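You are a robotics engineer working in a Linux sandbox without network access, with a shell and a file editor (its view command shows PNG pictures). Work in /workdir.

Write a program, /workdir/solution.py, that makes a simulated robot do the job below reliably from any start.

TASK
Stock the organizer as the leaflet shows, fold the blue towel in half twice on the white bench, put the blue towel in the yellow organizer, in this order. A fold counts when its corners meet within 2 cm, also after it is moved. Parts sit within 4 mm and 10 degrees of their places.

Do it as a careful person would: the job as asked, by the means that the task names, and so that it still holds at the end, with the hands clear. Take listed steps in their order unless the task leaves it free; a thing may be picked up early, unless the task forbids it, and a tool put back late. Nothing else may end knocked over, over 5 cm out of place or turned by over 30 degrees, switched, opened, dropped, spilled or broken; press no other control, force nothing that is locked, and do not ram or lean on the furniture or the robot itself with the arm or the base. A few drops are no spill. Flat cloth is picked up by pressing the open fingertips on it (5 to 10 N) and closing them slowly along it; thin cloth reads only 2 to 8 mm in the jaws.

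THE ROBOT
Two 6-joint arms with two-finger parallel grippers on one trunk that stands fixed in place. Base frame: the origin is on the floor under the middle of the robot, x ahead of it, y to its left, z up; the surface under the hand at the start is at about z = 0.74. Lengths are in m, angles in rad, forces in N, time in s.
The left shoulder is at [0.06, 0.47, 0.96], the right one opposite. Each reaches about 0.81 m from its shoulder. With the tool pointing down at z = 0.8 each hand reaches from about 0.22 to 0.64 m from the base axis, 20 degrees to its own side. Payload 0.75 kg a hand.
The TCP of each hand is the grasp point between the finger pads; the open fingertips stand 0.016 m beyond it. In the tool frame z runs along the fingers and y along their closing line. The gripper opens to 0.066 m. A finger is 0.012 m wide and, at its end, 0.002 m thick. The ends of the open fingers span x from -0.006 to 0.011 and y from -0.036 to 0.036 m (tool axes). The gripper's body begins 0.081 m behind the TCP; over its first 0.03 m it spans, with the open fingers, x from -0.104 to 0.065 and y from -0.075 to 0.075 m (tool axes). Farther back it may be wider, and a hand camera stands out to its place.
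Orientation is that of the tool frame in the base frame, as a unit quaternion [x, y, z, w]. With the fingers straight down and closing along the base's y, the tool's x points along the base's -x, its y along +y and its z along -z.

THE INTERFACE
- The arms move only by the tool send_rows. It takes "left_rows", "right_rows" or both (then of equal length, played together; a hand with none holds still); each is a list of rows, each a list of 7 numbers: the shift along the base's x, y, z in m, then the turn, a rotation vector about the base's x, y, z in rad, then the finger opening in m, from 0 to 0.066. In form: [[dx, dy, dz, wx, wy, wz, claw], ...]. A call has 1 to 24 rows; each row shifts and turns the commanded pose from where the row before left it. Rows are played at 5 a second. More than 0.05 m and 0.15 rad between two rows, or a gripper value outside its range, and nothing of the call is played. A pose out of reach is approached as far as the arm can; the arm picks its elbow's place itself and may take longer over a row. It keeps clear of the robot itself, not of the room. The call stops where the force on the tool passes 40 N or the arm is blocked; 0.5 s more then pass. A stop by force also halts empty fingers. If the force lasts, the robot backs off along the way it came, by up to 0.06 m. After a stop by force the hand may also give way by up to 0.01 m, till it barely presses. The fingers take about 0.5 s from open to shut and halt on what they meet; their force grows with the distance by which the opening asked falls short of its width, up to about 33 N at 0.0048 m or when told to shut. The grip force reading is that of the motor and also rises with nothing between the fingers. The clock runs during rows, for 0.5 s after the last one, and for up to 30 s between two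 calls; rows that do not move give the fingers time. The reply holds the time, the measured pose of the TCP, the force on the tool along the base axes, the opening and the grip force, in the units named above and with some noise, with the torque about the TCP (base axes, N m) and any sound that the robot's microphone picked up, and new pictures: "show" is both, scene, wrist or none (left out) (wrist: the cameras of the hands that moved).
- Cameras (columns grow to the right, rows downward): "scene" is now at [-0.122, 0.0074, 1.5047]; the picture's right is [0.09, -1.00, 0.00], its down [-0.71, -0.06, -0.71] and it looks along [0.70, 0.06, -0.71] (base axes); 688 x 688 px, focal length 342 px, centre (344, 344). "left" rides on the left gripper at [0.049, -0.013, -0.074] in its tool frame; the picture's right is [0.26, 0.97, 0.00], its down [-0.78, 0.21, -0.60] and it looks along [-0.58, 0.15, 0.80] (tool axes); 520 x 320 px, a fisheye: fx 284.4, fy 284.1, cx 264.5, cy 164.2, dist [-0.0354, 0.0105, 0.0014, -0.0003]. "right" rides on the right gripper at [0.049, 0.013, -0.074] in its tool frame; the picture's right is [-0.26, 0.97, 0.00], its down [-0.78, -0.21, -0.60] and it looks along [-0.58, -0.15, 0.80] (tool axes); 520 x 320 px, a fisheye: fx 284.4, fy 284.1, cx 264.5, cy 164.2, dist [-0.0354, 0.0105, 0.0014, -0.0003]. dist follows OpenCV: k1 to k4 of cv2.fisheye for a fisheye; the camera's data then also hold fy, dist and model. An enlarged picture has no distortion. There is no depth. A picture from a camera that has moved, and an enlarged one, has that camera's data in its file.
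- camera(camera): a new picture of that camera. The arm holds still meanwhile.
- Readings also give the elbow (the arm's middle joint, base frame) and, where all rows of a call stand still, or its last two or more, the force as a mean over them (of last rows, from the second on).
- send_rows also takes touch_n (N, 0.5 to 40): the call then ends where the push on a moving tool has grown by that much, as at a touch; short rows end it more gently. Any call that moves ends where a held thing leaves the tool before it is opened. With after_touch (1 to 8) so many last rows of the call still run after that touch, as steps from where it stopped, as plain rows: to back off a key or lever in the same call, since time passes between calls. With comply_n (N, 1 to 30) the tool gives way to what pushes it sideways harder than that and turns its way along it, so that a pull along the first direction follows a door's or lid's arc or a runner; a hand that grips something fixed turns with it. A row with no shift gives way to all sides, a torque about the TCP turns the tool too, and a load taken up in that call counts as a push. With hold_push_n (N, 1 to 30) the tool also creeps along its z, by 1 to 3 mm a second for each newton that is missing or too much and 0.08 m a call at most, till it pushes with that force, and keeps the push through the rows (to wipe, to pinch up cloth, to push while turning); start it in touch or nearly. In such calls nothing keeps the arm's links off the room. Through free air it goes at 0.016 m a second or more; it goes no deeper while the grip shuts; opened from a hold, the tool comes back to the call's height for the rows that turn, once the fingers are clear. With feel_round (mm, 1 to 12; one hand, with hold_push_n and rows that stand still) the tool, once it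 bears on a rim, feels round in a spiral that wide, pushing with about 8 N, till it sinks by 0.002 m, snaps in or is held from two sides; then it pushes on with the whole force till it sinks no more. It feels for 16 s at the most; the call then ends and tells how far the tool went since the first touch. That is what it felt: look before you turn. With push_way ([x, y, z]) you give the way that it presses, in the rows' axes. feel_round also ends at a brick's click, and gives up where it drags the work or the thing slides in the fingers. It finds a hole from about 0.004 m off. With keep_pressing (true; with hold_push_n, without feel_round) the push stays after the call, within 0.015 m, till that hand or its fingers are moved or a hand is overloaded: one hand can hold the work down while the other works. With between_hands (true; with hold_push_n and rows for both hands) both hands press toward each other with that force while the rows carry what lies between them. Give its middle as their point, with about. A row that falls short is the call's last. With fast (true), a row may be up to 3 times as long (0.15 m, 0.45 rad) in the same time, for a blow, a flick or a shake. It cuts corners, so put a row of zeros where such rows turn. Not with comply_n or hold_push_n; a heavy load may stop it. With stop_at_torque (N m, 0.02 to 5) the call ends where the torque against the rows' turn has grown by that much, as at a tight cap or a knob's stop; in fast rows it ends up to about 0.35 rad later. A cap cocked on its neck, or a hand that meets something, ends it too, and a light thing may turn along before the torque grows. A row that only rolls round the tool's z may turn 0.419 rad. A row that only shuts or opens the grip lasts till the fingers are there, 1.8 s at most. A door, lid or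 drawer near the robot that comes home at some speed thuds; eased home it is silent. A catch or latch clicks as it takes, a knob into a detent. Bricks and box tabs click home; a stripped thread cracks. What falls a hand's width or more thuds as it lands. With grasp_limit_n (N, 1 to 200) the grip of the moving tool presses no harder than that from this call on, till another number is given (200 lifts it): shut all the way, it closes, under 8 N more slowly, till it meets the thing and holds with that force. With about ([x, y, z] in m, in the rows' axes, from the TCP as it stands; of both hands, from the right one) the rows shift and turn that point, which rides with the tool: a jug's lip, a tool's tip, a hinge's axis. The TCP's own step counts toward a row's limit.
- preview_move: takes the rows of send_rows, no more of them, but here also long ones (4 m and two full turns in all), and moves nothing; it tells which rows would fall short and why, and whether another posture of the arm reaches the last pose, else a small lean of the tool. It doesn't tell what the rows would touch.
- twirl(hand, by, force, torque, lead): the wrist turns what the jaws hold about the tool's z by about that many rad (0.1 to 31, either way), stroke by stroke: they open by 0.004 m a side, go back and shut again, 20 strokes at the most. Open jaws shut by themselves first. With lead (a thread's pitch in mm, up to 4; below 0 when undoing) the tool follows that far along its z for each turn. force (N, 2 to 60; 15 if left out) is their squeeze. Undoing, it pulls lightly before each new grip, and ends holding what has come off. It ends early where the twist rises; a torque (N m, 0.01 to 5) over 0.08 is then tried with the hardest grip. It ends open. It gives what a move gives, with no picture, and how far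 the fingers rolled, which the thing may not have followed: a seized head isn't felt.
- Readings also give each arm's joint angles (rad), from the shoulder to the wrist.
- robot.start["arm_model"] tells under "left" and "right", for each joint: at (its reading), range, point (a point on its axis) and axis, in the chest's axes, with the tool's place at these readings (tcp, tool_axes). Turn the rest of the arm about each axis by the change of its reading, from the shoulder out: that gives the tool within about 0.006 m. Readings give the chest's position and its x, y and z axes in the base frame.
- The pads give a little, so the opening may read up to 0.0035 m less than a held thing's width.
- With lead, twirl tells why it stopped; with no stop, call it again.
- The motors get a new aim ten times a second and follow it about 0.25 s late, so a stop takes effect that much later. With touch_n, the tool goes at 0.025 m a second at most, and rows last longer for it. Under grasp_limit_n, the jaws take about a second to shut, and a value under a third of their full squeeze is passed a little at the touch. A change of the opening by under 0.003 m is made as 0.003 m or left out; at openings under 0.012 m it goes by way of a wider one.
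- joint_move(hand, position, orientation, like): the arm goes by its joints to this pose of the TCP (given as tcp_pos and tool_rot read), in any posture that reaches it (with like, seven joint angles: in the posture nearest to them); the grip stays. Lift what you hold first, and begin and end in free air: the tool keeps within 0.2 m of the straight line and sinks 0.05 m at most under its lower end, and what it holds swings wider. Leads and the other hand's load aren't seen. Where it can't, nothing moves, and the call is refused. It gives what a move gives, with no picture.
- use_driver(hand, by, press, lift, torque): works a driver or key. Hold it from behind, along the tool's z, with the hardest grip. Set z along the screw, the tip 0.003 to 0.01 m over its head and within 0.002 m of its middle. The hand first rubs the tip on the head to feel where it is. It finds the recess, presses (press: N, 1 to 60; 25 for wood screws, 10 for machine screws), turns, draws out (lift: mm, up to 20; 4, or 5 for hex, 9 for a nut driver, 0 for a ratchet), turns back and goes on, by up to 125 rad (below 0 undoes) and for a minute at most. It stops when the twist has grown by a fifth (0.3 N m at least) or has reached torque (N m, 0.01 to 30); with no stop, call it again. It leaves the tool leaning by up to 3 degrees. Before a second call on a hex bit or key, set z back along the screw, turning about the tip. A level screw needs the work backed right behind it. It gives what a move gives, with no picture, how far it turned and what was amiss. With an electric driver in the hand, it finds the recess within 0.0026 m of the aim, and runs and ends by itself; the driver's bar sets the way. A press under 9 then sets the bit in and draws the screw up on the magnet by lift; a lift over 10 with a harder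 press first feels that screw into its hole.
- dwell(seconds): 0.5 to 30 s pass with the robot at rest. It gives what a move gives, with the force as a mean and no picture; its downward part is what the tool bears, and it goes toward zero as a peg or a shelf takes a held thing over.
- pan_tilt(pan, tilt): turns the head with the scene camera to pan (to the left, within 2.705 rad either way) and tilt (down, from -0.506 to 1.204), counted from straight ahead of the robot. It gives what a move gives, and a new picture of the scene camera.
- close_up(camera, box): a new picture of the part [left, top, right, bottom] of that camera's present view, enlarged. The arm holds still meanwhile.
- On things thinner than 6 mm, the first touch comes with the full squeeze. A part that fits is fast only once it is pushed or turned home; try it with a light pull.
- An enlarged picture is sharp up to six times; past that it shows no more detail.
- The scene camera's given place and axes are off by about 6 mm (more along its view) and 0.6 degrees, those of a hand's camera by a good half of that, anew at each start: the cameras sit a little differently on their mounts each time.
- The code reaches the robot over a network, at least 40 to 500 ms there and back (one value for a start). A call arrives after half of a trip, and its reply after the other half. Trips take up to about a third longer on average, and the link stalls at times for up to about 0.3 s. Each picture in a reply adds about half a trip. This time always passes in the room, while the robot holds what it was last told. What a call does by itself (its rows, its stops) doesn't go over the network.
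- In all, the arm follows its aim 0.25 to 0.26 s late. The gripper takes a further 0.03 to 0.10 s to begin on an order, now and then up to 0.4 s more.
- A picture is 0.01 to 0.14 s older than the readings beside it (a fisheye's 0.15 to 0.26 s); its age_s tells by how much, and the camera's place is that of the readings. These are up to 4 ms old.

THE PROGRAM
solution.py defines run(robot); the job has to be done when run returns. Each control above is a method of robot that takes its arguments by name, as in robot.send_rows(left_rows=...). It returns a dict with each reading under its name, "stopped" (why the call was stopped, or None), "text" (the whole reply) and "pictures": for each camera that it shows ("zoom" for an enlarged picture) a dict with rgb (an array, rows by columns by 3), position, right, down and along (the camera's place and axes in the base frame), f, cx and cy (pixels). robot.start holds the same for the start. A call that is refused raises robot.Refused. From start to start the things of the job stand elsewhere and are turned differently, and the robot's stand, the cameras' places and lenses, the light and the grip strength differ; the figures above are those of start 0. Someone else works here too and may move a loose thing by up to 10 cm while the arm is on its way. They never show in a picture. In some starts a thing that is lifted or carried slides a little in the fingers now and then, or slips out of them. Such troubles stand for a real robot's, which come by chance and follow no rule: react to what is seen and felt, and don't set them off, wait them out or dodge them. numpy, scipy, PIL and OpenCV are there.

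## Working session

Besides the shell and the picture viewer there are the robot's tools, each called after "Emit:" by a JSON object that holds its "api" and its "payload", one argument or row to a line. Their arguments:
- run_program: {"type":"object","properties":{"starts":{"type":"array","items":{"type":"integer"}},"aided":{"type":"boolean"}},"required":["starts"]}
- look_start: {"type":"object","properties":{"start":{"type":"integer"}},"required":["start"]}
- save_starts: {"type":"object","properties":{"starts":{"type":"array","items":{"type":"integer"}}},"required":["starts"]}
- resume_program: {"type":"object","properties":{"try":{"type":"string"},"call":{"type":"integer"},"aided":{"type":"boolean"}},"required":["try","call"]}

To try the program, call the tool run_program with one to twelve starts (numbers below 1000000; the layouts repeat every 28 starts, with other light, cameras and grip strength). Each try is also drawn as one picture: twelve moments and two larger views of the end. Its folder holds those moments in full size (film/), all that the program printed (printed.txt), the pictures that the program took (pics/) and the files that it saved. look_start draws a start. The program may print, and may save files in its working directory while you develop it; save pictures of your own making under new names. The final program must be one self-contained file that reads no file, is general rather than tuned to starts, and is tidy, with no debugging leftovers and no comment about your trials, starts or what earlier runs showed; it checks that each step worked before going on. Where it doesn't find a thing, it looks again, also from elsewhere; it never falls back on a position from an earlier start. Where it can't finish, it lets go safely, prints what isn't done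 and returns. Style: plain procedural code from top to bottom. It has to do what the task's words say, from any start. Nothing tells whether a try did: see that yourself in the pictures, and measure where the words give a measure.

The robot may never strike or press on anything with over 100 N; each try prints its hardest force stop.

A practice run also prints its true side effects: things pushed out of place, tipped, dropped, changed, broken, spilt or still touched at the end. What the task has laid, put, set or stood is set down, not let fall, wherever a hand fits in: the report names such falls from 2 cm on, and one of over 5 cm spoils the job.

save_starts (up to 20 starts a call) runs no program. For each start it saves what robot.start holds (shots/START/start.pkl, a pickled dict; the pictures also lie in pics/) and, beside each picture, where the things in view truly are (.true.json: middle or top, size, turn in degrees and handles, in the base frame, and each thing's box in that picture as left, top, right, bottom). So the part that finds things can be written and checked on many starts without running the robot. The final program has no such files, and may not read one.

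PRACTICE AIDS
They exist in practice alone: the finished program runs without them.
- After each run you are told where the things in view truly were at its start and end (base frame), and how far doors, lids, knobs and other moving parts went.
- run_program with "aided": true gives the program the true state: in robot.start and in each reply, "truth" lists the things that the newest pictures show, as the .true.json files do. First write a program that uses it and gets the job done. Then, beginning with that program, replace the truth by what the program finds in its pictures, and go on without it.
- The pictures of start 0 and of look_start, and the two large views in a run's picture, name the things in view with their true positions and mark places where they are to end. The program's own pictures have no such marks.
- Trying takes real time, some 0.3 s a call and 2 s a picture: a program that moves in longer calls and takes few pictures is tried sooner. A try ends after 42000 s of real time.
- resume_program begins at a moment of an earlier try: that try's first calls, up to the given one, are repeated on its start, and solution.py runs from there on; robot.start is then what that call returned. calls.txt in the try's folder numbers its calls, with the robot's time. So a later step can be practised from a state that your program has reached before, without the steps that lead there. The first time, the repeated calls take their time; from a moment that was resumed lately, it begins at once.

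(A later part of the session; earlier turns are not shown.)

```bash
cd /workdir; cat dev/p3_stock.py
```

```text
# ---------------------------------------------------------------- keeping the gripper clear of things

# The gripper's rail, cameras and motor as boxes in the tool's axes: middle and half size.
BODY = [((0, 0, -0.096), (0.03, 0.075, 0.015)), ((0.056, 0, -0.082), (0.011, 0.025, 0.011)),
        ((-0.07, 0, -0.12), (0.034, 0.025, 0.025)), ((0, 0, -0.16), (0.04, 0.035, 0.05))]
MAP = level_grid((0.55, 0.05), 0.8, 0.002)[200:-200]
MARGINS = {0.002: np.inf, 0.005: 3.0, 0.009: 1.0, 0.015: 0.3}    # what it costs to come closer to a thing


def gripper_points(opening):
    parts = [finger_points(opening, side) for side in (-1, 1)]
    for middle, half in BODY:
        box = np.stack(np.meshgrid(*[np.linspace(-1, 1, int(size / 0.009) + 2) for size in half]), -1).reshape(-1, 3)
        parts.append(middle + box[(np.abs(box[:, 0]) == 1) | (box[:, 2] == 1)] * half)
    return np.vstack(parts)


def height_map(but=None):
    """How high things stand on the bench."""
    gap, local = organizer_gap(MAP), in_organizer(MAP)
    heights = np.where((-0.005 < gap) & (gap < 0) & (local[..., 0] > -0.058), WALL, ground(MAP))
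    behind, aside = at_leaflet(MAP)
    heights = np.maximum(heights, BENCH + np.clip(3 * behind + 0.015, 0, 0.29) * (aside < 0.218))
    heights = np.maximum(heights, BENCH + 0.06 * TOP['towel'])
    for nipple in NIPPLES:
        if nipple is not but and nipple['state'] in ('loose', 'seated'):
            end = nipple['length'] / 2 * nipple['axis']
            offset = MAP[..., :2] - nipple['middle'][:2]
            along = np.clip(offset @ end[:2] / max(end[:2] @ end[:2], 1e-9), -1, 1)
            top = nipple['middle'][2] + abs(end[2]) + nipple['radius'] * norm(nipple['axis'][:2])
            heights = np.maximum(heights, top * (norm(offset - along[..., None] * end[:2]) < nipple['radius'] + 0.001))
    return heights.astype(np.float32)


def widened(heights, margin):
    return cv2.dilate(heights, cv2.getStructuringElement(cv2.MORPH_ELLIPSE, (2 * round(margin / 0.002) + 1,) * 2))


def height_at(heights, points):
    cells = np.clip(np.rint((points[..., :2] - MAP[0, 0, :2]) / 0.002).astype(int), 0, np.subtract(heights.shape, 1))
    return heights[cells[..., 0], cells[..., 1]]


def sunk(heights, points, positions, axes):
    """How deep the tool's points lie under a height map, for each pose."""
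    placed = positions[..., None, :] + points @ np.swapaxes(axes, -1, -2)
    return (height_at(heights, placed) - placed[..., 2]).max(-1)


def travel(robot, hand, goal, heights, load=(), grip=None):
    """Goes up, over what stands in the way, and down to a pose, with a load given as points in the tool's axes.
    Tells whether nothing stopped it."""
    start = tcp(hand)
    points = np.vstack([gripper_points(ARM[hand]['width']), gripper_points(grip or 0), np.reshape(load, (-1, 3))])
    positions, axes = map(np.array, zip(start, *line(hand, start, goal, 0.04)))
    need = positions[:, 2] + sunk(widened(heights, 0.022), points, positions, axes) + 0.018
    need = np.max([need, np.r_[need[1:], goal[0][2]], np.r_[start[0][2], need[:-1]]], axis=0)
    k = 0
    while k < len(need) - 1:
        ahead = k + 1 + np.argmax((need[k + 1:] - need[k]) / np.arange(1, len(need) - k))
        need[k:ahead + 1] = np.linspace(need[k], need[ahead], ahead - k + 1)
        k = ahead
    positions[:, 2] = need
    way = list(zip(positions, axes))
    path = (line(hand, start, way[0], 0.025) + way[:1]) * bool(need[0] > start[0][2] + 0.004) + way[1:]
    if need[-1] > goal[0][2] + 0.004:
        path += way[-1:] + line(hand, way[-1], goal, 0.025)
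    return not follow(robot, {hand: path + path[-1:]}, grip)['stopped']


def park(robot, hand):
    for _ in range(3):
        if norm(tcp(hand)[0] - parked(hand)[0]) > 0.05:
            travel(robot, hand, parked(hand), height_map())


def look_pose(hand, near, nipple, points, worth, opening, load=None):
    """A free pose close to this one from which the hand's camera sees enough of these points, by what each is worth."""
    shifts = np.array(np.meshgrid(np.arange(-0.04, 0.07, 0.02), np.arange(-0.045, 0.05, 0.015), np.arange(0, 0.17, 0.015)))
    shifts, turns = shifts.reshape(3, -1).T, np.array([0, -0.4, 0.4, -0.9, 0.9])[:, None]
    pivot, flat = points[np.argmax(worth)], rot_z(yaw_of(hand, near))
    positions = pivot + (near[0] - pivot + shifts * [-1, 1, 1] @ flat.T) @ np.swapaxes(rot_z(turns[:, 0]), 1, 2)
    positions, axes = positions.reshape(-1, 3), np.repeat(rot_z(turns[:, 0]) @ near[1], len(shifts), axis=0)
    carried = [] if load is None else [load]
    free = reaches(hand, positions, axes, REACH + 0.005)
    bulk = np.vstack([gripper_points(opening)] + carried)
    free[free] = sunk(widened(height_map(), 0.009), bulk, positions[free], axes[free]) < -0.015
    camera, heights = ARM[hand]['camera'], height_map(nipple)
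    local = (points - positions[:, None]) @ axes
    hidden = covered(camera, finger_hulls(opening) + carried, 8)
    hidden[:12], hidden[-12:], hidden[:, :12], hidden[:, -12:] = 1, 1, 1, 1
    seen = sample(camera, local, hidden, 1) == 0
    eyes = positions + axes @ camera['pos']
    for distance in np.arange(0.016, 0.13, 0.008):
        on_the_way = points + distance * unit(eyes[:, None] - points)
        seen &= height_at(heights, on_the_way) < on_the_way[..., 2]
    costs = 2 * np.maximum(1 - seen @ worth, 0) + (5 * norm(shifts) + 0.4 * np.abs(turns)).ravel() + 10 * ~free
    log('    look pose', mm(positions[np.argmin(costs)] - near[0]), '%.2f seen %.2f' % (costs.min(), (seen @ worth)[np.argmin(costs)]))
    return positions[np.argmin(costs)], axes[np.argmin(costs)]


def point_of(hand, point):
    """Where a point given in the tool's axes is."""
    position, axes = tcp(hand)
    return position + axes @ point


def lift(robot, hand, height, step=0.006):
    position, axes = tcp(hand)
    move(robot, hand, position + height * UP, axes, step)


def lower(robot, hand, point, depth):
    """Lowers a point of the tool by the shoulder alone, so that it keeps to one arc however long that joint sticks."""
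    q = inverse(hand, *tcp(hand))
    q[1] += depth / norm((point_of(hand, point) - SHOULDER[hand])[:2])
    follow(robot, {hand: [forward(hand, q)]})


def aim(robot, hand, point, target, within, way=UP):
    """Brings a point of the tool on the line that rises this way from a target, with the waist and the wrist,
    which have the least friction."""
    def place(q):
        position, axes = forward(hand, q)
        offset = position + axes @ point - target
        return (offset - offset[2] * way)[:2]

    for _ in range(4):
        q = inverse(hand, *tcp(hand))
        if norm(place(q)) < within:
            break
        turns = np.eye(6)[[0, 4]]
        slopes = np.column_stack([place(q + 0.001 * turn) - place(q) for turn in turns]) / 0.001
        step = np.linalg.solve(slopes.T @ slopes + 0.0005 * np.eye(2), -slopes.T @ place(q))
        follow(robot, {hand: [forward(hand, q + np.clip(step, -0.04, 0.04) @ turns)]})


# ---------------------------------------------------------------- planning how to move a nipple

PADS = np.array([0.0015, 0, 0.008])    # the point of the tool that is put on a nipple's axis
GRIPS = [(tilt, depth) for tilt in (0, 0.15, 0.3, 0.42, 0.55, 0.68, 0.8, 0.95, -0.15, -0.3, -0.55, -0.8, -0.95, 1.25, 1.55)
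         for depth in (0.009, 0.018, 0.032)]
UPRIGHT = rot_z(np.radians(np.arange(0, 360, 15)))
ENDWISE = np.array([abs(tilt) < 1 for tilt, _ in GRIPS])    # the grips with which a nipple can be stood up
AWKWARD = np.array([10 * max(tilt - 0.35, 0) + 3 * max(-tilt, 0) for tilt, _ in GRIPS])    # for finding a hole


def opening_for(nipple):
    return 2 * nipple['radius'] + 0.013


def frames_of(nipple):
    """The turns that take an upright nipple to this one's pose and leave the fingers' closing line level."""
    if nipple['axis'][2] > 0.7:
        return UPRIGHT
    return np.array([rot_z(bearing(nipple['axis']) + end) @ rot_y(way * np.pi / 2) for end in (0, np.pi) for way in (-1, 1)])


def grasps(hand, nipple, middle, frames, layers):
    """For each grip, the cost and the pose of the best way to hold the nipple at this place."""
    tilts, depths = np.array(GRIPS).T
    axes = frames @ (rot_y(-tilts) @ DOWN)[:, None]
    positions = middle + frames[..., 2] * (nipple['length'] / 2 - depths)[:, None, None] - axes @ PADS
    positions[..., 2] += 0.003 * (frames is not UPRIGHT)
    fine = reaches(hand, positions, axes) & reaches(hand, positions + 0.12 * UP, axes, REACH + 0.012)
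    fine &= ((depths < nipple['length'] / 2) & (ENDWISE | (frames is not UPRIGHT)))[:, None]
    q = np.abs(inverse(hand, positions, axes))
    costs = np.where(fine, 0.3 * q[..., 3] + 0.1 * q[..., 5], np.inf)
    costs += (2 * tilts ** 2 + 0.3 * (tilts < 0) + np.select([depths < 0.01, depths > 0.02], [0.5, 0.2]))[:, None]
    costs += 2 * np.bincount(nipple['failed'], minlength=len(GRIPS))[:, None]
    points = gripper_points(opening_for(nipple))
    for margin, cost in MARGINS.items():
        left = np.isfinite(costs)
        costs[left] += np.where(sunk(layers[margin], points, positions[left], axes[left]) > -margin / 2, cost, 0)
    best = np.arange(len(GRIPS)), costs.argmin(1)
    return costs[best], list(zip(positions[best], axes[best]))


def carry_plan(hand, picks, puts, then):
    """The best grip for taking a nipple and putting it down, to be seated or left standing or lying."""
    grip = np.argmin(picks[0] + puts[0])
    return {'cost': (picks[0] + puts[0])[grip], 'hand': hand, 'grip': grip, 'pick': picks[1][grip], 'put': puts[1][grip], 'then': then}


def free_spots(heights, room):
    spots = MAP[40:240:16, 120:540:16].reshape(-1, 3).copy()
    spots[:, 2] = ground(spots)
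    return spots[(height_at(widened(heights, room), spots) < np.minimum(spots[:, 2], FLOOR) + 0.001) & (bench_margin(spots) > room - 0.005)]


def plan_move(nipple, aside=False):
    """The best way to the nipple's hole: straight there, or first to a free spot where it can be gripped anew."""
    heights, lying = height_map(nipple), nipple['axis'][2] < 0.7
    layers = {margin: widened(heights, margin) for margin in MARGINS}
    picks = {hand: grasps(hand, nipple, nipple['middle'], frames_of(nipple), layers) for hand in ARM}
    seats = {hand: grasps(hand, nipple, seat_of(nipple) + 0.004 * UP, UPRIGHT, layers) for hand in ARM}
    seats = {hand: (costs + AWKWARD, poses) for hand, (costs, poses) in seats.items()}
    best = min((carry_plan(hand, picks[hand], seats[hand], 'seated') for hand in ARM), key=lambda plan: plan['cost'])
    if aside or lying:
        best['cost'] = np.inf
    hands = [hand for hand in ARM if picks[hand][0].min() < np.inf]
    for spot in free_spots(heights, 0.04) if hands and best['cost'] > 3.5 else ():
        if norm((spot - nipple['middle'])[:2]) > 0.08 * aside:
            there = {hand: grasps(hand, nipple, spot + nipple['length'] / 2 * UP, UPRIGHT, layers) for hand in ARM}
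            plan = min((carry_plan(hand, picks[hand], there[hand], 'standing') for hand in hands), key=lambda plan: plan['cost'])
            onward = min(99, *((there[hand][0] + seats[hand][0]).min() for hand in ARM))
            plan.update(spot=spot, cost=plan['cost'] + 2 + onward + 0.5 * norm(spot - nipple['middle']))
            best = min(best, plan, key=lambda plan: plan['cost'])
    for spot in free_spots(heights, 0.065) if lying and best['cost'] > 50 else ():
        for hand in hands:
            frames = frames_of({'axis': at(unit((spot - SHOULDER[hand])[:2]), 0)})
            there = grasps(hand, nipple, spot + nipple['radius'] * UP, frames, layers)
            plan = carry_plan(hand, picks[hand], there, 'lying')
            plan['cost'] += 12 + there[0][ENDWISE].min()
            best = min(best, plan, key=lambda plan: plan['cost'])
    return best


def next_move():
    """The nipple to move next and its plan: brass before black, and short before long unless that is hard."""
    todo = in_state('loose')
    row, options = [nipple for nipple in todo if nipple['kind'] == todo[0]['kind']], []
    for nipple in row:
        options.append((nipple, plan_move(nipple)))
        if options[-1][1]['cost'] < 12:
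            break
    best = min(options, key=lambda option: option[1]['cost'])
    if best[1]['cost'] < 50:
        return best
    for nipple in sorted(todo, key=lambda other: norm(other['middle'][:2] - row[0]['middle'][:2]))[1:]:
        if not nipple['moves'] and norm(nipple['middle'][:2] - row[0]['middle'][:2]) < 0.15:
            plan = plan_move(nipple, aside=True)
            if plan['cost'] < np.inf:
                return nipple, plan
    return row[0], None


# ---------------------------------------------------------------- keeping track of the things

def place_organizer(pose):
    ORGANIZER['pose'] = pose
    for nipple in NIPPLES:
        if nipple['state'] == 'seated':
            nipple['middle'] = seat_of(nipple)


def in_state(state):
    return [nipple for nipple in NIPPLES if nipple['state'] == state]


def look_over_bench(robot):
    """Parks the arms and finds the organizer, the leaflet and the towel with the scene camera. Returns its views."""
    for hand in ARM:
        park(robot, hand)
    for middle, half in (((0.55, 0.03), 0.31), ((0.5, 0.0), 0.45), ((0.5, -0.1), 0.26)):
        views = [scene_look(robot, middle, half), scene_look(robot, (0.66, -0.36), 0.26), scene_look(robot, (0.38, -0.42), 0.26)]
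        pose = find_organizer(views[0])
        if pose is not None and find_leaflet(views[:2]):
            break
    else:
        raise GiveUp('the organizer or the leaflet is not to be seen')
    if not in_state('seated') or organizer_gap(organizer_corners(pose)).max() > 0.015:
        place_organizer(pose)
    TOP['towel'] = is_blue(sample(views[0], MAP + 0.02 * UP)) & (bench_margin(MAP) > 0.03)
    return views


def bore_shows(view, nipple):
    """How much of a seated nipple's dark bore shows at the height of its top."""
    tops = level_grid(nipple['middle'], 0.0045, 0.001, FLOOR + nipple['length']).reshape(-1, 1, 3)
    bore, rim = (sample(view, tops + np.array(ring(0, radius, range(0, 360, 30)))[:, ::-1], view['classes'])[..., 2].mean(1)
                 for radius in (0.6 * nipple['bore'], nipple['radius'] - 0.001))
    return (bore - rim * (nipple['kind'] == 'brass')).max()


def check_nipples(robot, views):
    """Counts the nipples as lost that don't show where they are thought to be. Returns a view of the organizer."""
    block = read_view(scene_zoom(robot, on_organizer([-0.09, 0], BLOCK + 0.03), 0.18), 'scene')
    keep_views([block], 'b')
    for nipple in in_state('seated'):
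        log('   check', nipple['name'], '%.2f' % bore_shows(block, nipple))
        if bore_shows(block, nipple) < 0.55:
            nipple['state'] = 'lost'
    for nipple in in_state('loose'):
        others = [other for other in NIPPLES if other is not nipple]
        score = fit_resting([without(bench_only(view), others) for view in views], nipple, row_of(nipple))[1]
        log('   check', nipple['name'], '%.2f' % score)
        if score < 0.15:
            nipple['state'] = 'lost'
    return block


def search_nipples(robot, hand_views):
    """Looks for the lost nipples, on the bare bench first, from the head and then from the hands."""
    views = look_over_bench(robot)
    views = [bench_only(view) for view in views + [check_nipples(robot, views)] + hand_views]
    known = [np.vstack([at(corner, z) for corner in organizer_corners() for z in (BENCH, WALL + 0.004)])]
    if TOP['towel'].any():
        known.append(np.vstack([MAP[TOP['towel']] + [0, y, z] for y, z in ((0.012, 0), (-0.012, 0), (0, 0.03))]))
    for hand, poses in ((None, []), ('right', [pair[1] for pair in SURVEY[::2]]), ('left', [pair[0] for pair in SURVEY[6:]])):
        if in_state('lost'):
            for pose in poses:
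                travel(robot, hand, (np.add(pose[:3], [-0.02, 0, 0.02]), tool(*pose[3:])), height_map(), grip=OPEN)
                views.append(bench_only(hand_look(robot, hand)))
            if hand:
                park(robot, hand)
            keep_views(views)
            find_nipples([blanked(view, known) for view in views], ['standing', 'lying'])
            find_nipples(views, ['standing', 'lying'])
    for nipple in in_state('loose'):
        if norm(nipple['middle'] - seat_of(nipple)) < 0.007 and nipple['axis'][2] > 0.7:
            nipple.update(state='seated', middle=seat_of(nipple))


def foot_of(nipple, held):
    """The lower end of a held nipple, whose middle and axis are given in the tool's axes."""
    return held[0] - nipple['length'] / 2 * held[1]


def fit_held(view, pose, nipple, held):
    """How the nipple sits in the fingers now: it may have slid along or across itself, or swung between the pads."""
    def sitting(rows):
        middles = held[0] - PADS + rows[:, :3] @ [np.cross([0, 1, 0], held[1]), [0, 1, 0], held[1]]
        return PADS + np.einsum('nij,nj->ni', rot_y(rows[:, 3]), middles), rot_y(rows[:, 3]) @ held[1]

    def score(rows):
        middles, axes = sitting(rows)
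        middles, axes = pose[0] + middles @ pose[1].T, axes @ pose[1].T
        end_on = ramp(nipple_axes(view['pos'], middles, axes)[1][:, 0], 0.94, 0.98)    # then one rim passes for all its edges
        return (0.5 * nipple_scores([view], nipple, middles, axes) + 2 * nipple_edges(view, nipple, middles, axes)
                - 0.02 * np.log1p(np.abs(rows / steps)).sum(1) - (0.1 + 0.3 * end_on) * ramp(np.abs(rows[:, 3]), 0.06, 0.3))

    steps = np.array([0.001, 0.0005, 0.001, 0.01])
    rows = np.array(np.meshgrid(np.arange(-6, 7, 2), 0, np.arange(-12, 13, 2), np.arange(-60, 61, 4))).reshape(4, -1).T * steps
    starts = [np.zeros(4), *rows[np.argsort(-score(rows))[:4]]]
    row = max((climb(score, start, steps, 3) for start in starts), key=lambda fit: fit[1])[0]
    return tuple(part[0] for part in sitting(row[None]))


def upright_at(nipple, held, axes, foot):
    """The tool's pose, near these axes, that has the held nipple upright with its foot there."""
    axis = axes @ held[1]
    axes = rot(unit(np.cross(axis, UP)) * np.arccos(min(axis[2], 1))) @ axes
    return foot - axes @ foot_of(nipple, held), axes


def look_at_held(robot, hand, nipple, held):
    """Returns the hand's view without the nipples, and how the held one sits in the fingers."""
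    view, (position, axes) = hand_look(robot, hand), tcp(hand)
    held = fit_held(view, (position, axes), nipple, held)
    nipple.update(middle=position + axes @ held[0], axis=axes @ held[1])
    keep('over', hand, view, nipple, held)
    return without(view, NIPPLES), held


# ---------------------------------------------------------------- stocking the organizer

# Where to aim from a hole's middle, away from the shoulder and to the side, as long as the nipple lands on the rim.
NUDGES = 0.001 * np.array([(0, 0), (0, 0), (-1.3, 0), (0, 1.3), (0, -1.3), (1.3, 0), (0, 0), (-1.5, 1.5), (-1.5, -1.5), (1.5, 1.5), (1.5, -1.5), (-2.6, 0)])


def holding(hand, nipple):
    return abs(ARM[hand]['width'] + 0.001 - 2 * nipple['radius']) < 0.003


def take(robot, nipple, plan, hand_views):
    """Looks at the nipple from close by and grips it. Returns its middle and axis in the tool's axes, or None."""
    hand, (position, axes), opening = plan['hand'], plan['pick'], opening_for(nipple)
    outline = nipple_outline(nipple, nipple['middle'], nipple['axis'], 0.003)
    hover = look_pose(hand, (position - 0.045 * axes[:, 2], axes), nipple, outline, np.full(len(outline), 1 / len(outline)), OPEN)
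    travel(robot, hand, hover, height_map(), grip=OPEN)
    hand_views.append(hand_look(robot, hand))
    row, score = fit_closely(without(hand_views[-1], [other for other in NIPPLES if other is not nipple]), nipple)
    log('  look %.2f' % score, mm(row - row_of(nipple), 1)); keep('look', hand, hand_views[-1], nipple)
    if score < 1.05:
        nipple['not_at'].append(nipple['middle'][:2])
        nipple['state'] = 'lost'
        return None
    turn = rot_z((row - row_of(nipple))[2:].sum())
    offset, axes = turn @ (position - nipple['middle']), turn @ axes
    rest_at(nipple, row)
    position = nipple['middle'] + offset
    hand_views.clear()
    hold_still(robot, hand, [opening])
    if travel(robot, hand, (position + 0.022 * UP, axes), height_map(nipple)):
        aim(robot, hand, PADS, position + axes @ PADS, 0.0012)
        move(robot, hand, position, axes, 0.012)
        aim(robot, hand, PADS, position + axes @ PADS, 0.0012)
        hold_still(robot, hand, [0, 0])
    log('    shut w', ARM[hand]['width'], mm(tcp(hand)[0] - position, 1))
    if not holding(hand, nipple):
        let_go_of(robot, hand, nipple, 'lost')
        return None
    plan['pick'] = position, axes = tcp(hand)
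    nipple['state'] = 'held'
    middle, axis = (nipple['middle'] - position) @ axes * [1, 0, 1], unit(nipple['axis'] @ axes * [1, 0, 1])
    return middle, axis * np.copysign(1, axis @ plan['put'][1][2])


def let_go_of(robot, hand, nipple, state):
    hold_still(robot, hand, [opening_for(nipple)])
    lift(robot, hand, 0.04, 0.02)
    nipple['state'] = state


def stand(robot, hand, nipple, held, axes, spot):
    """Stands the held nipple on the bench or in the tray."""
    foot = at(spot, ground(spot))
    travel(robot, hand, upright_at(nipple, held, axes, foot + 0.02 * UP), height_map(), nipple_outline(nipple, *held))
    if not holding(hand, nipple):
        return let_go_of(robot, hand, nipple, 'lost')
    held = look_at_held(robot, hand, nipple, held)[1]
    move(robot, hand, *upright_at(nipple, held, axes, foot + 0.007 * UP), 0.008)
    lift(robot, hand, foot[2] - 0.002 - point_of(hand, foot_of(nipple, held))[2], 0.004)
    rest_at(nipple, point_of(hand, foot_of(nipple, held))[:2])
    log('    stood', mm(point_of(hand, foot_of(nipple, held)) - foot, 1))
    let_go_of(robot, hand, nipple, 'loose')


def lay(robot, hand, nipple, held, pose):
    """Lays the held nipple down, with the tool in this pose."""
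    travel(robot, hand, (pose[0] + 0.02 * UP, pose[1]), height_map(), nipple_outline(nipple, *held))
    move(robot, hand, *pose, 0.006)
    rest_at(nipple, np.r_[point_of(hand, held[0])[:2], bearing(tcp(hand)[1] @ held[1])])
    let_go_of(robot, hand, nipple, 'loose' if holding(hand, nipple) else 'lost')


def rake(robot, nipple):
    """Rolls a nipple that lies out of the hands' reach toward the robot with the fingertips. Tells whether there was room."""
    TOP['heights'] = widened(height_map(nipple), 0.006)
    middle, opening = at(nipple['middle'], ground(nipple['middle']) + 0.006), min(nipple['length'] - 0.016, 0.05)
    for hand in ARM if nipple['axis'][2] < 0.7 else ():
        way = np.cross(UP, nipple['axis'])
        way *= np.copysign(1, way @ (middle - SHOULDER[hand]))
        pose, stroke = level_tips(hand, middle + 0.045 * way, bearing(way), 0.3, 0.95), np.outer(np.arange(0, 0.085, 0.008), -way)
        swept = nipple_outline(nipple, nipple['middle'], nipple['axis']) + 0.75 * stroke[:, None]
        if (pose is not None and sunk(TOP['heights'], gripper_points(opening), pose[0] + stroke, pose[1]).max() < 0
                and height_at(TOP['heights'], swept).max() < middle[2]):
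            log('RAKE', hand)
            if travel(robot, hand, pose, height_map(), grip=opening):
                follow(robot, {hand: [(position, pose[1]) for position in pose[0] + stroke]})
            lift(robot, hand, 0.04, 0.02)
            return True
    return False


def sinks_in(robot, hand, foot, target):
    """Lowers the foot of a held nipple through a target in a hole's mouth, but no further than makes a light push on the rim.
    Tells whether it went in."""
    def height():
        return point_of(hand, foot)[2] - target[2]

    for _ in range(3):
        if height() > 0.008:
            lower(robot, hand, foot, height() - 0.006)
    arm = target - SHOULDER[hand]
    aim(robot, hand, foot, target, 0.0004, UP - at(arm, 0) * arm[2] / (arm[:2] @ arm[:2]))
    if norm((point_of(hand, foot) - target)[:2]) > 0.008:
        return False
    out = rot_z(bearing(arm))  #dev
    log('      aimed', mm((point_of(hand, foot) - target) @ out, 1), ARM[hand]['force'])
    lag, sent, give = 0, 0, np.interp(norm(tcp(hand)[0] - HAND * tcp(hand)[1][:, 2] - SHOULDER[hand]), [0.45, 0.58], [0.0055, 0.009])
    start = height()
    while lag < give and height() > -0.0055:
        before, step = height(), 0.0035 + 0.5 * max(height(), 0)
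        lower(robot, hand, foot, step)
        sent += step
        lag += (step - before + height()) * (1 if abs(height()) < 0.003 else 0.5)
        log('      sink', mm((point_of(hand, foot) - target) @ out, 1), mm(lag, 1), ARM[hand]['force'])
    if height() > -0.0055:
        lower(robot, hand, foot, start - height() - sent - 0.004)
        return False
    return True


def measure_hole(robot, hand, nipple, held, axes):
    """Brings the held nipple over its hole, by way of a pose from which that shows. Returns what fit_block does."""
    ways = heading(np.linspace(0, 2 * np.pi, 16, endpoint=False)).T
    empty = [other for other in NIPPLES if other['state'] != 'seated']
    rims = on_organizer(np.vstack([other['place'] + 1.2 * other['hole'] * ways for other in empty]), BLOCK + 0.001)
    worth = np.repeat([0.065 if other is nipple else 0.03 for other in empty], len(ways))
    over = upright_at(nipple, held, axes, on_organizer(nipple['place'], BLOCK + 0.018))
    aside = look_pose(hand, over, nipple, rims, worth, ARM[hand]['width'], nipple_outline(nipple, *held))
    views = []
    for pose in [aside, over][int(norm(aside[0] - over[0]) < 0.001):]:
        if holding(hand, nipple) and norm(tcp(hand)[0] - pose[0]) > 0.01:
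            travel(robot, hand, pose, height_map(), nipple_outline(nipple, *held))
        if not holding(hand, nipple):
            return None, held
        view, held = look_at_held(robot, hand, nipple, held)
        views.append(view)
    return fit_block(views, nipple), held


def seat(robot, hand, nipple, held, axes):
    """Lowers the held nipple into its hole. Returns how it sits in the fingers if it is still held."""
    mouth = None
    for attempt, nudge in enumerate(NUDGES):
        h0, m0 = held, on_organizer(nipple['place'], BLOCK) if mouth is None else mouth
        if attempt % 3 == 0:
            measured, held = measure_hole(robot, hand, nipple, held, axes)
        else:
            view, held = look_at_held(robot, hand, nipple, held)
            measured = fit_block([view], nipple)
        if not holding(hand, nipple):
            return let_go_of(robot, hand, nipple, 'lost')
        log('    over', None if measured is None else mm(measured[0] - m0, 1), 'dfoot', mm(foot_of(nipple, held) - foot_of(nipple, h0), 1))
        if measured is not None:
            mouth = measured[0]
            place_organizer(measured[1])
        elif attempt % 3 == 0:
            break
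        foot = foot_of(nipple, held)
        move(robot, hand, *upright_at(nipple, held, axes, mouth + 0.011 * UP), 0.006)
        if sinks_in(robot, hand, foot, mouth + rot_z(bearing(mouth - SHOULDER[hand]))[:, :2] @ nudge):
            log('       True', attempt)
            lift(robot, hand, mouth[2] - BLOCK + FLOOR + 0.003 - point_of(hand, foot)[2], 0.005)
            held = look_at_held(robot, hand, nipple, held)[1]
            log('      end', mm(point_of(hand, foot_of(nipple, held)) - mouth, 1), ARM[hand]['force'])
            if point_of(hand, foot_of(nipple, held))[2] < mouth[2] - 0.008:
                nipple.update(middle=seat_of(nipple), axis=UP)
                return let_go_of(robot, hand, nipple, 'seated')
        lift(robot, hand, mouth[2] + 0.018 - point_of(hand, foot_of(nipple, held))[2], 0.008)
    return held


def move_nipple(robot, nipple, plan, hand_views):
    hand, origin = plan['hand'], nipple['middle']
    log('MOVE', nipple['name'], hand, 'cost %.1f' % plan['cost'], GRIPS[plan['grip']], plan['then'], plan.get('spot', ''))
    park(robot, 'left' if hand == 'right' else 'right')
    hand_views.clear()
    held = take(robot, nipple, plan, hand_views)
    if held is None:
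        return
    if plan['then'] == 'lying':
        lay(robot, hand, nipple, held, plan['put'])
    elif plan['then'] == 'standing':
        stand(robot, hand, nipple, held, plan['put'][1], plan['spot'])
    else:
        held = seat(robot, hand, nipple, held, plan['put'][1])
        if held is not None:
            log('BACK')
            nipple['failed'].append(plan['grip'])
            stand(robot, hand, nipple, held, plan['pick'][1], origin)
            look_over_bench(robot)


def stock_organizer(robot, hand_views):
    """Puts the nipples into their holes. Those that aren't found or can't be gripped are tried again after the others."""
    views = look_over_bench(robot)
    find_nipples(views + hand_views, ['standing'])
    log('FOUND', ORGANIZER, LEAFLET); log_truth(); experiment(robot)
    for _ in range(4):
        missing = 0
        for _ in range(50):
            if len(in_state('lost')) > missing:
                log('SEARCH'); search_nipples(robot, hand_views); log_truth()
                missing = len(in_state('lost'))
            if not in_state('loose'):
                break
            nipple, plan = next_move()
            nipple['moves'] += 1
            if plan is not None and nipple['moves'] <= 10:
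                move_nipple(robot, nipple, plan, hand_views)
                continue
            log('NOPLAN', nipple['name'])
            if nipple['moves'] > 10 or not rake(robot, nipple):
                nipple['not_at'].append(nipple['middle'][:2])
            nipple['state'] = 'lost'
        check_nipples(robot, look_over_bench(robot))
        if len(in_state('seated')) == len(NIPPLES):
            return
        for nipple in NIPPLES:
            nipple.update(not_at=[], moves=0)
```

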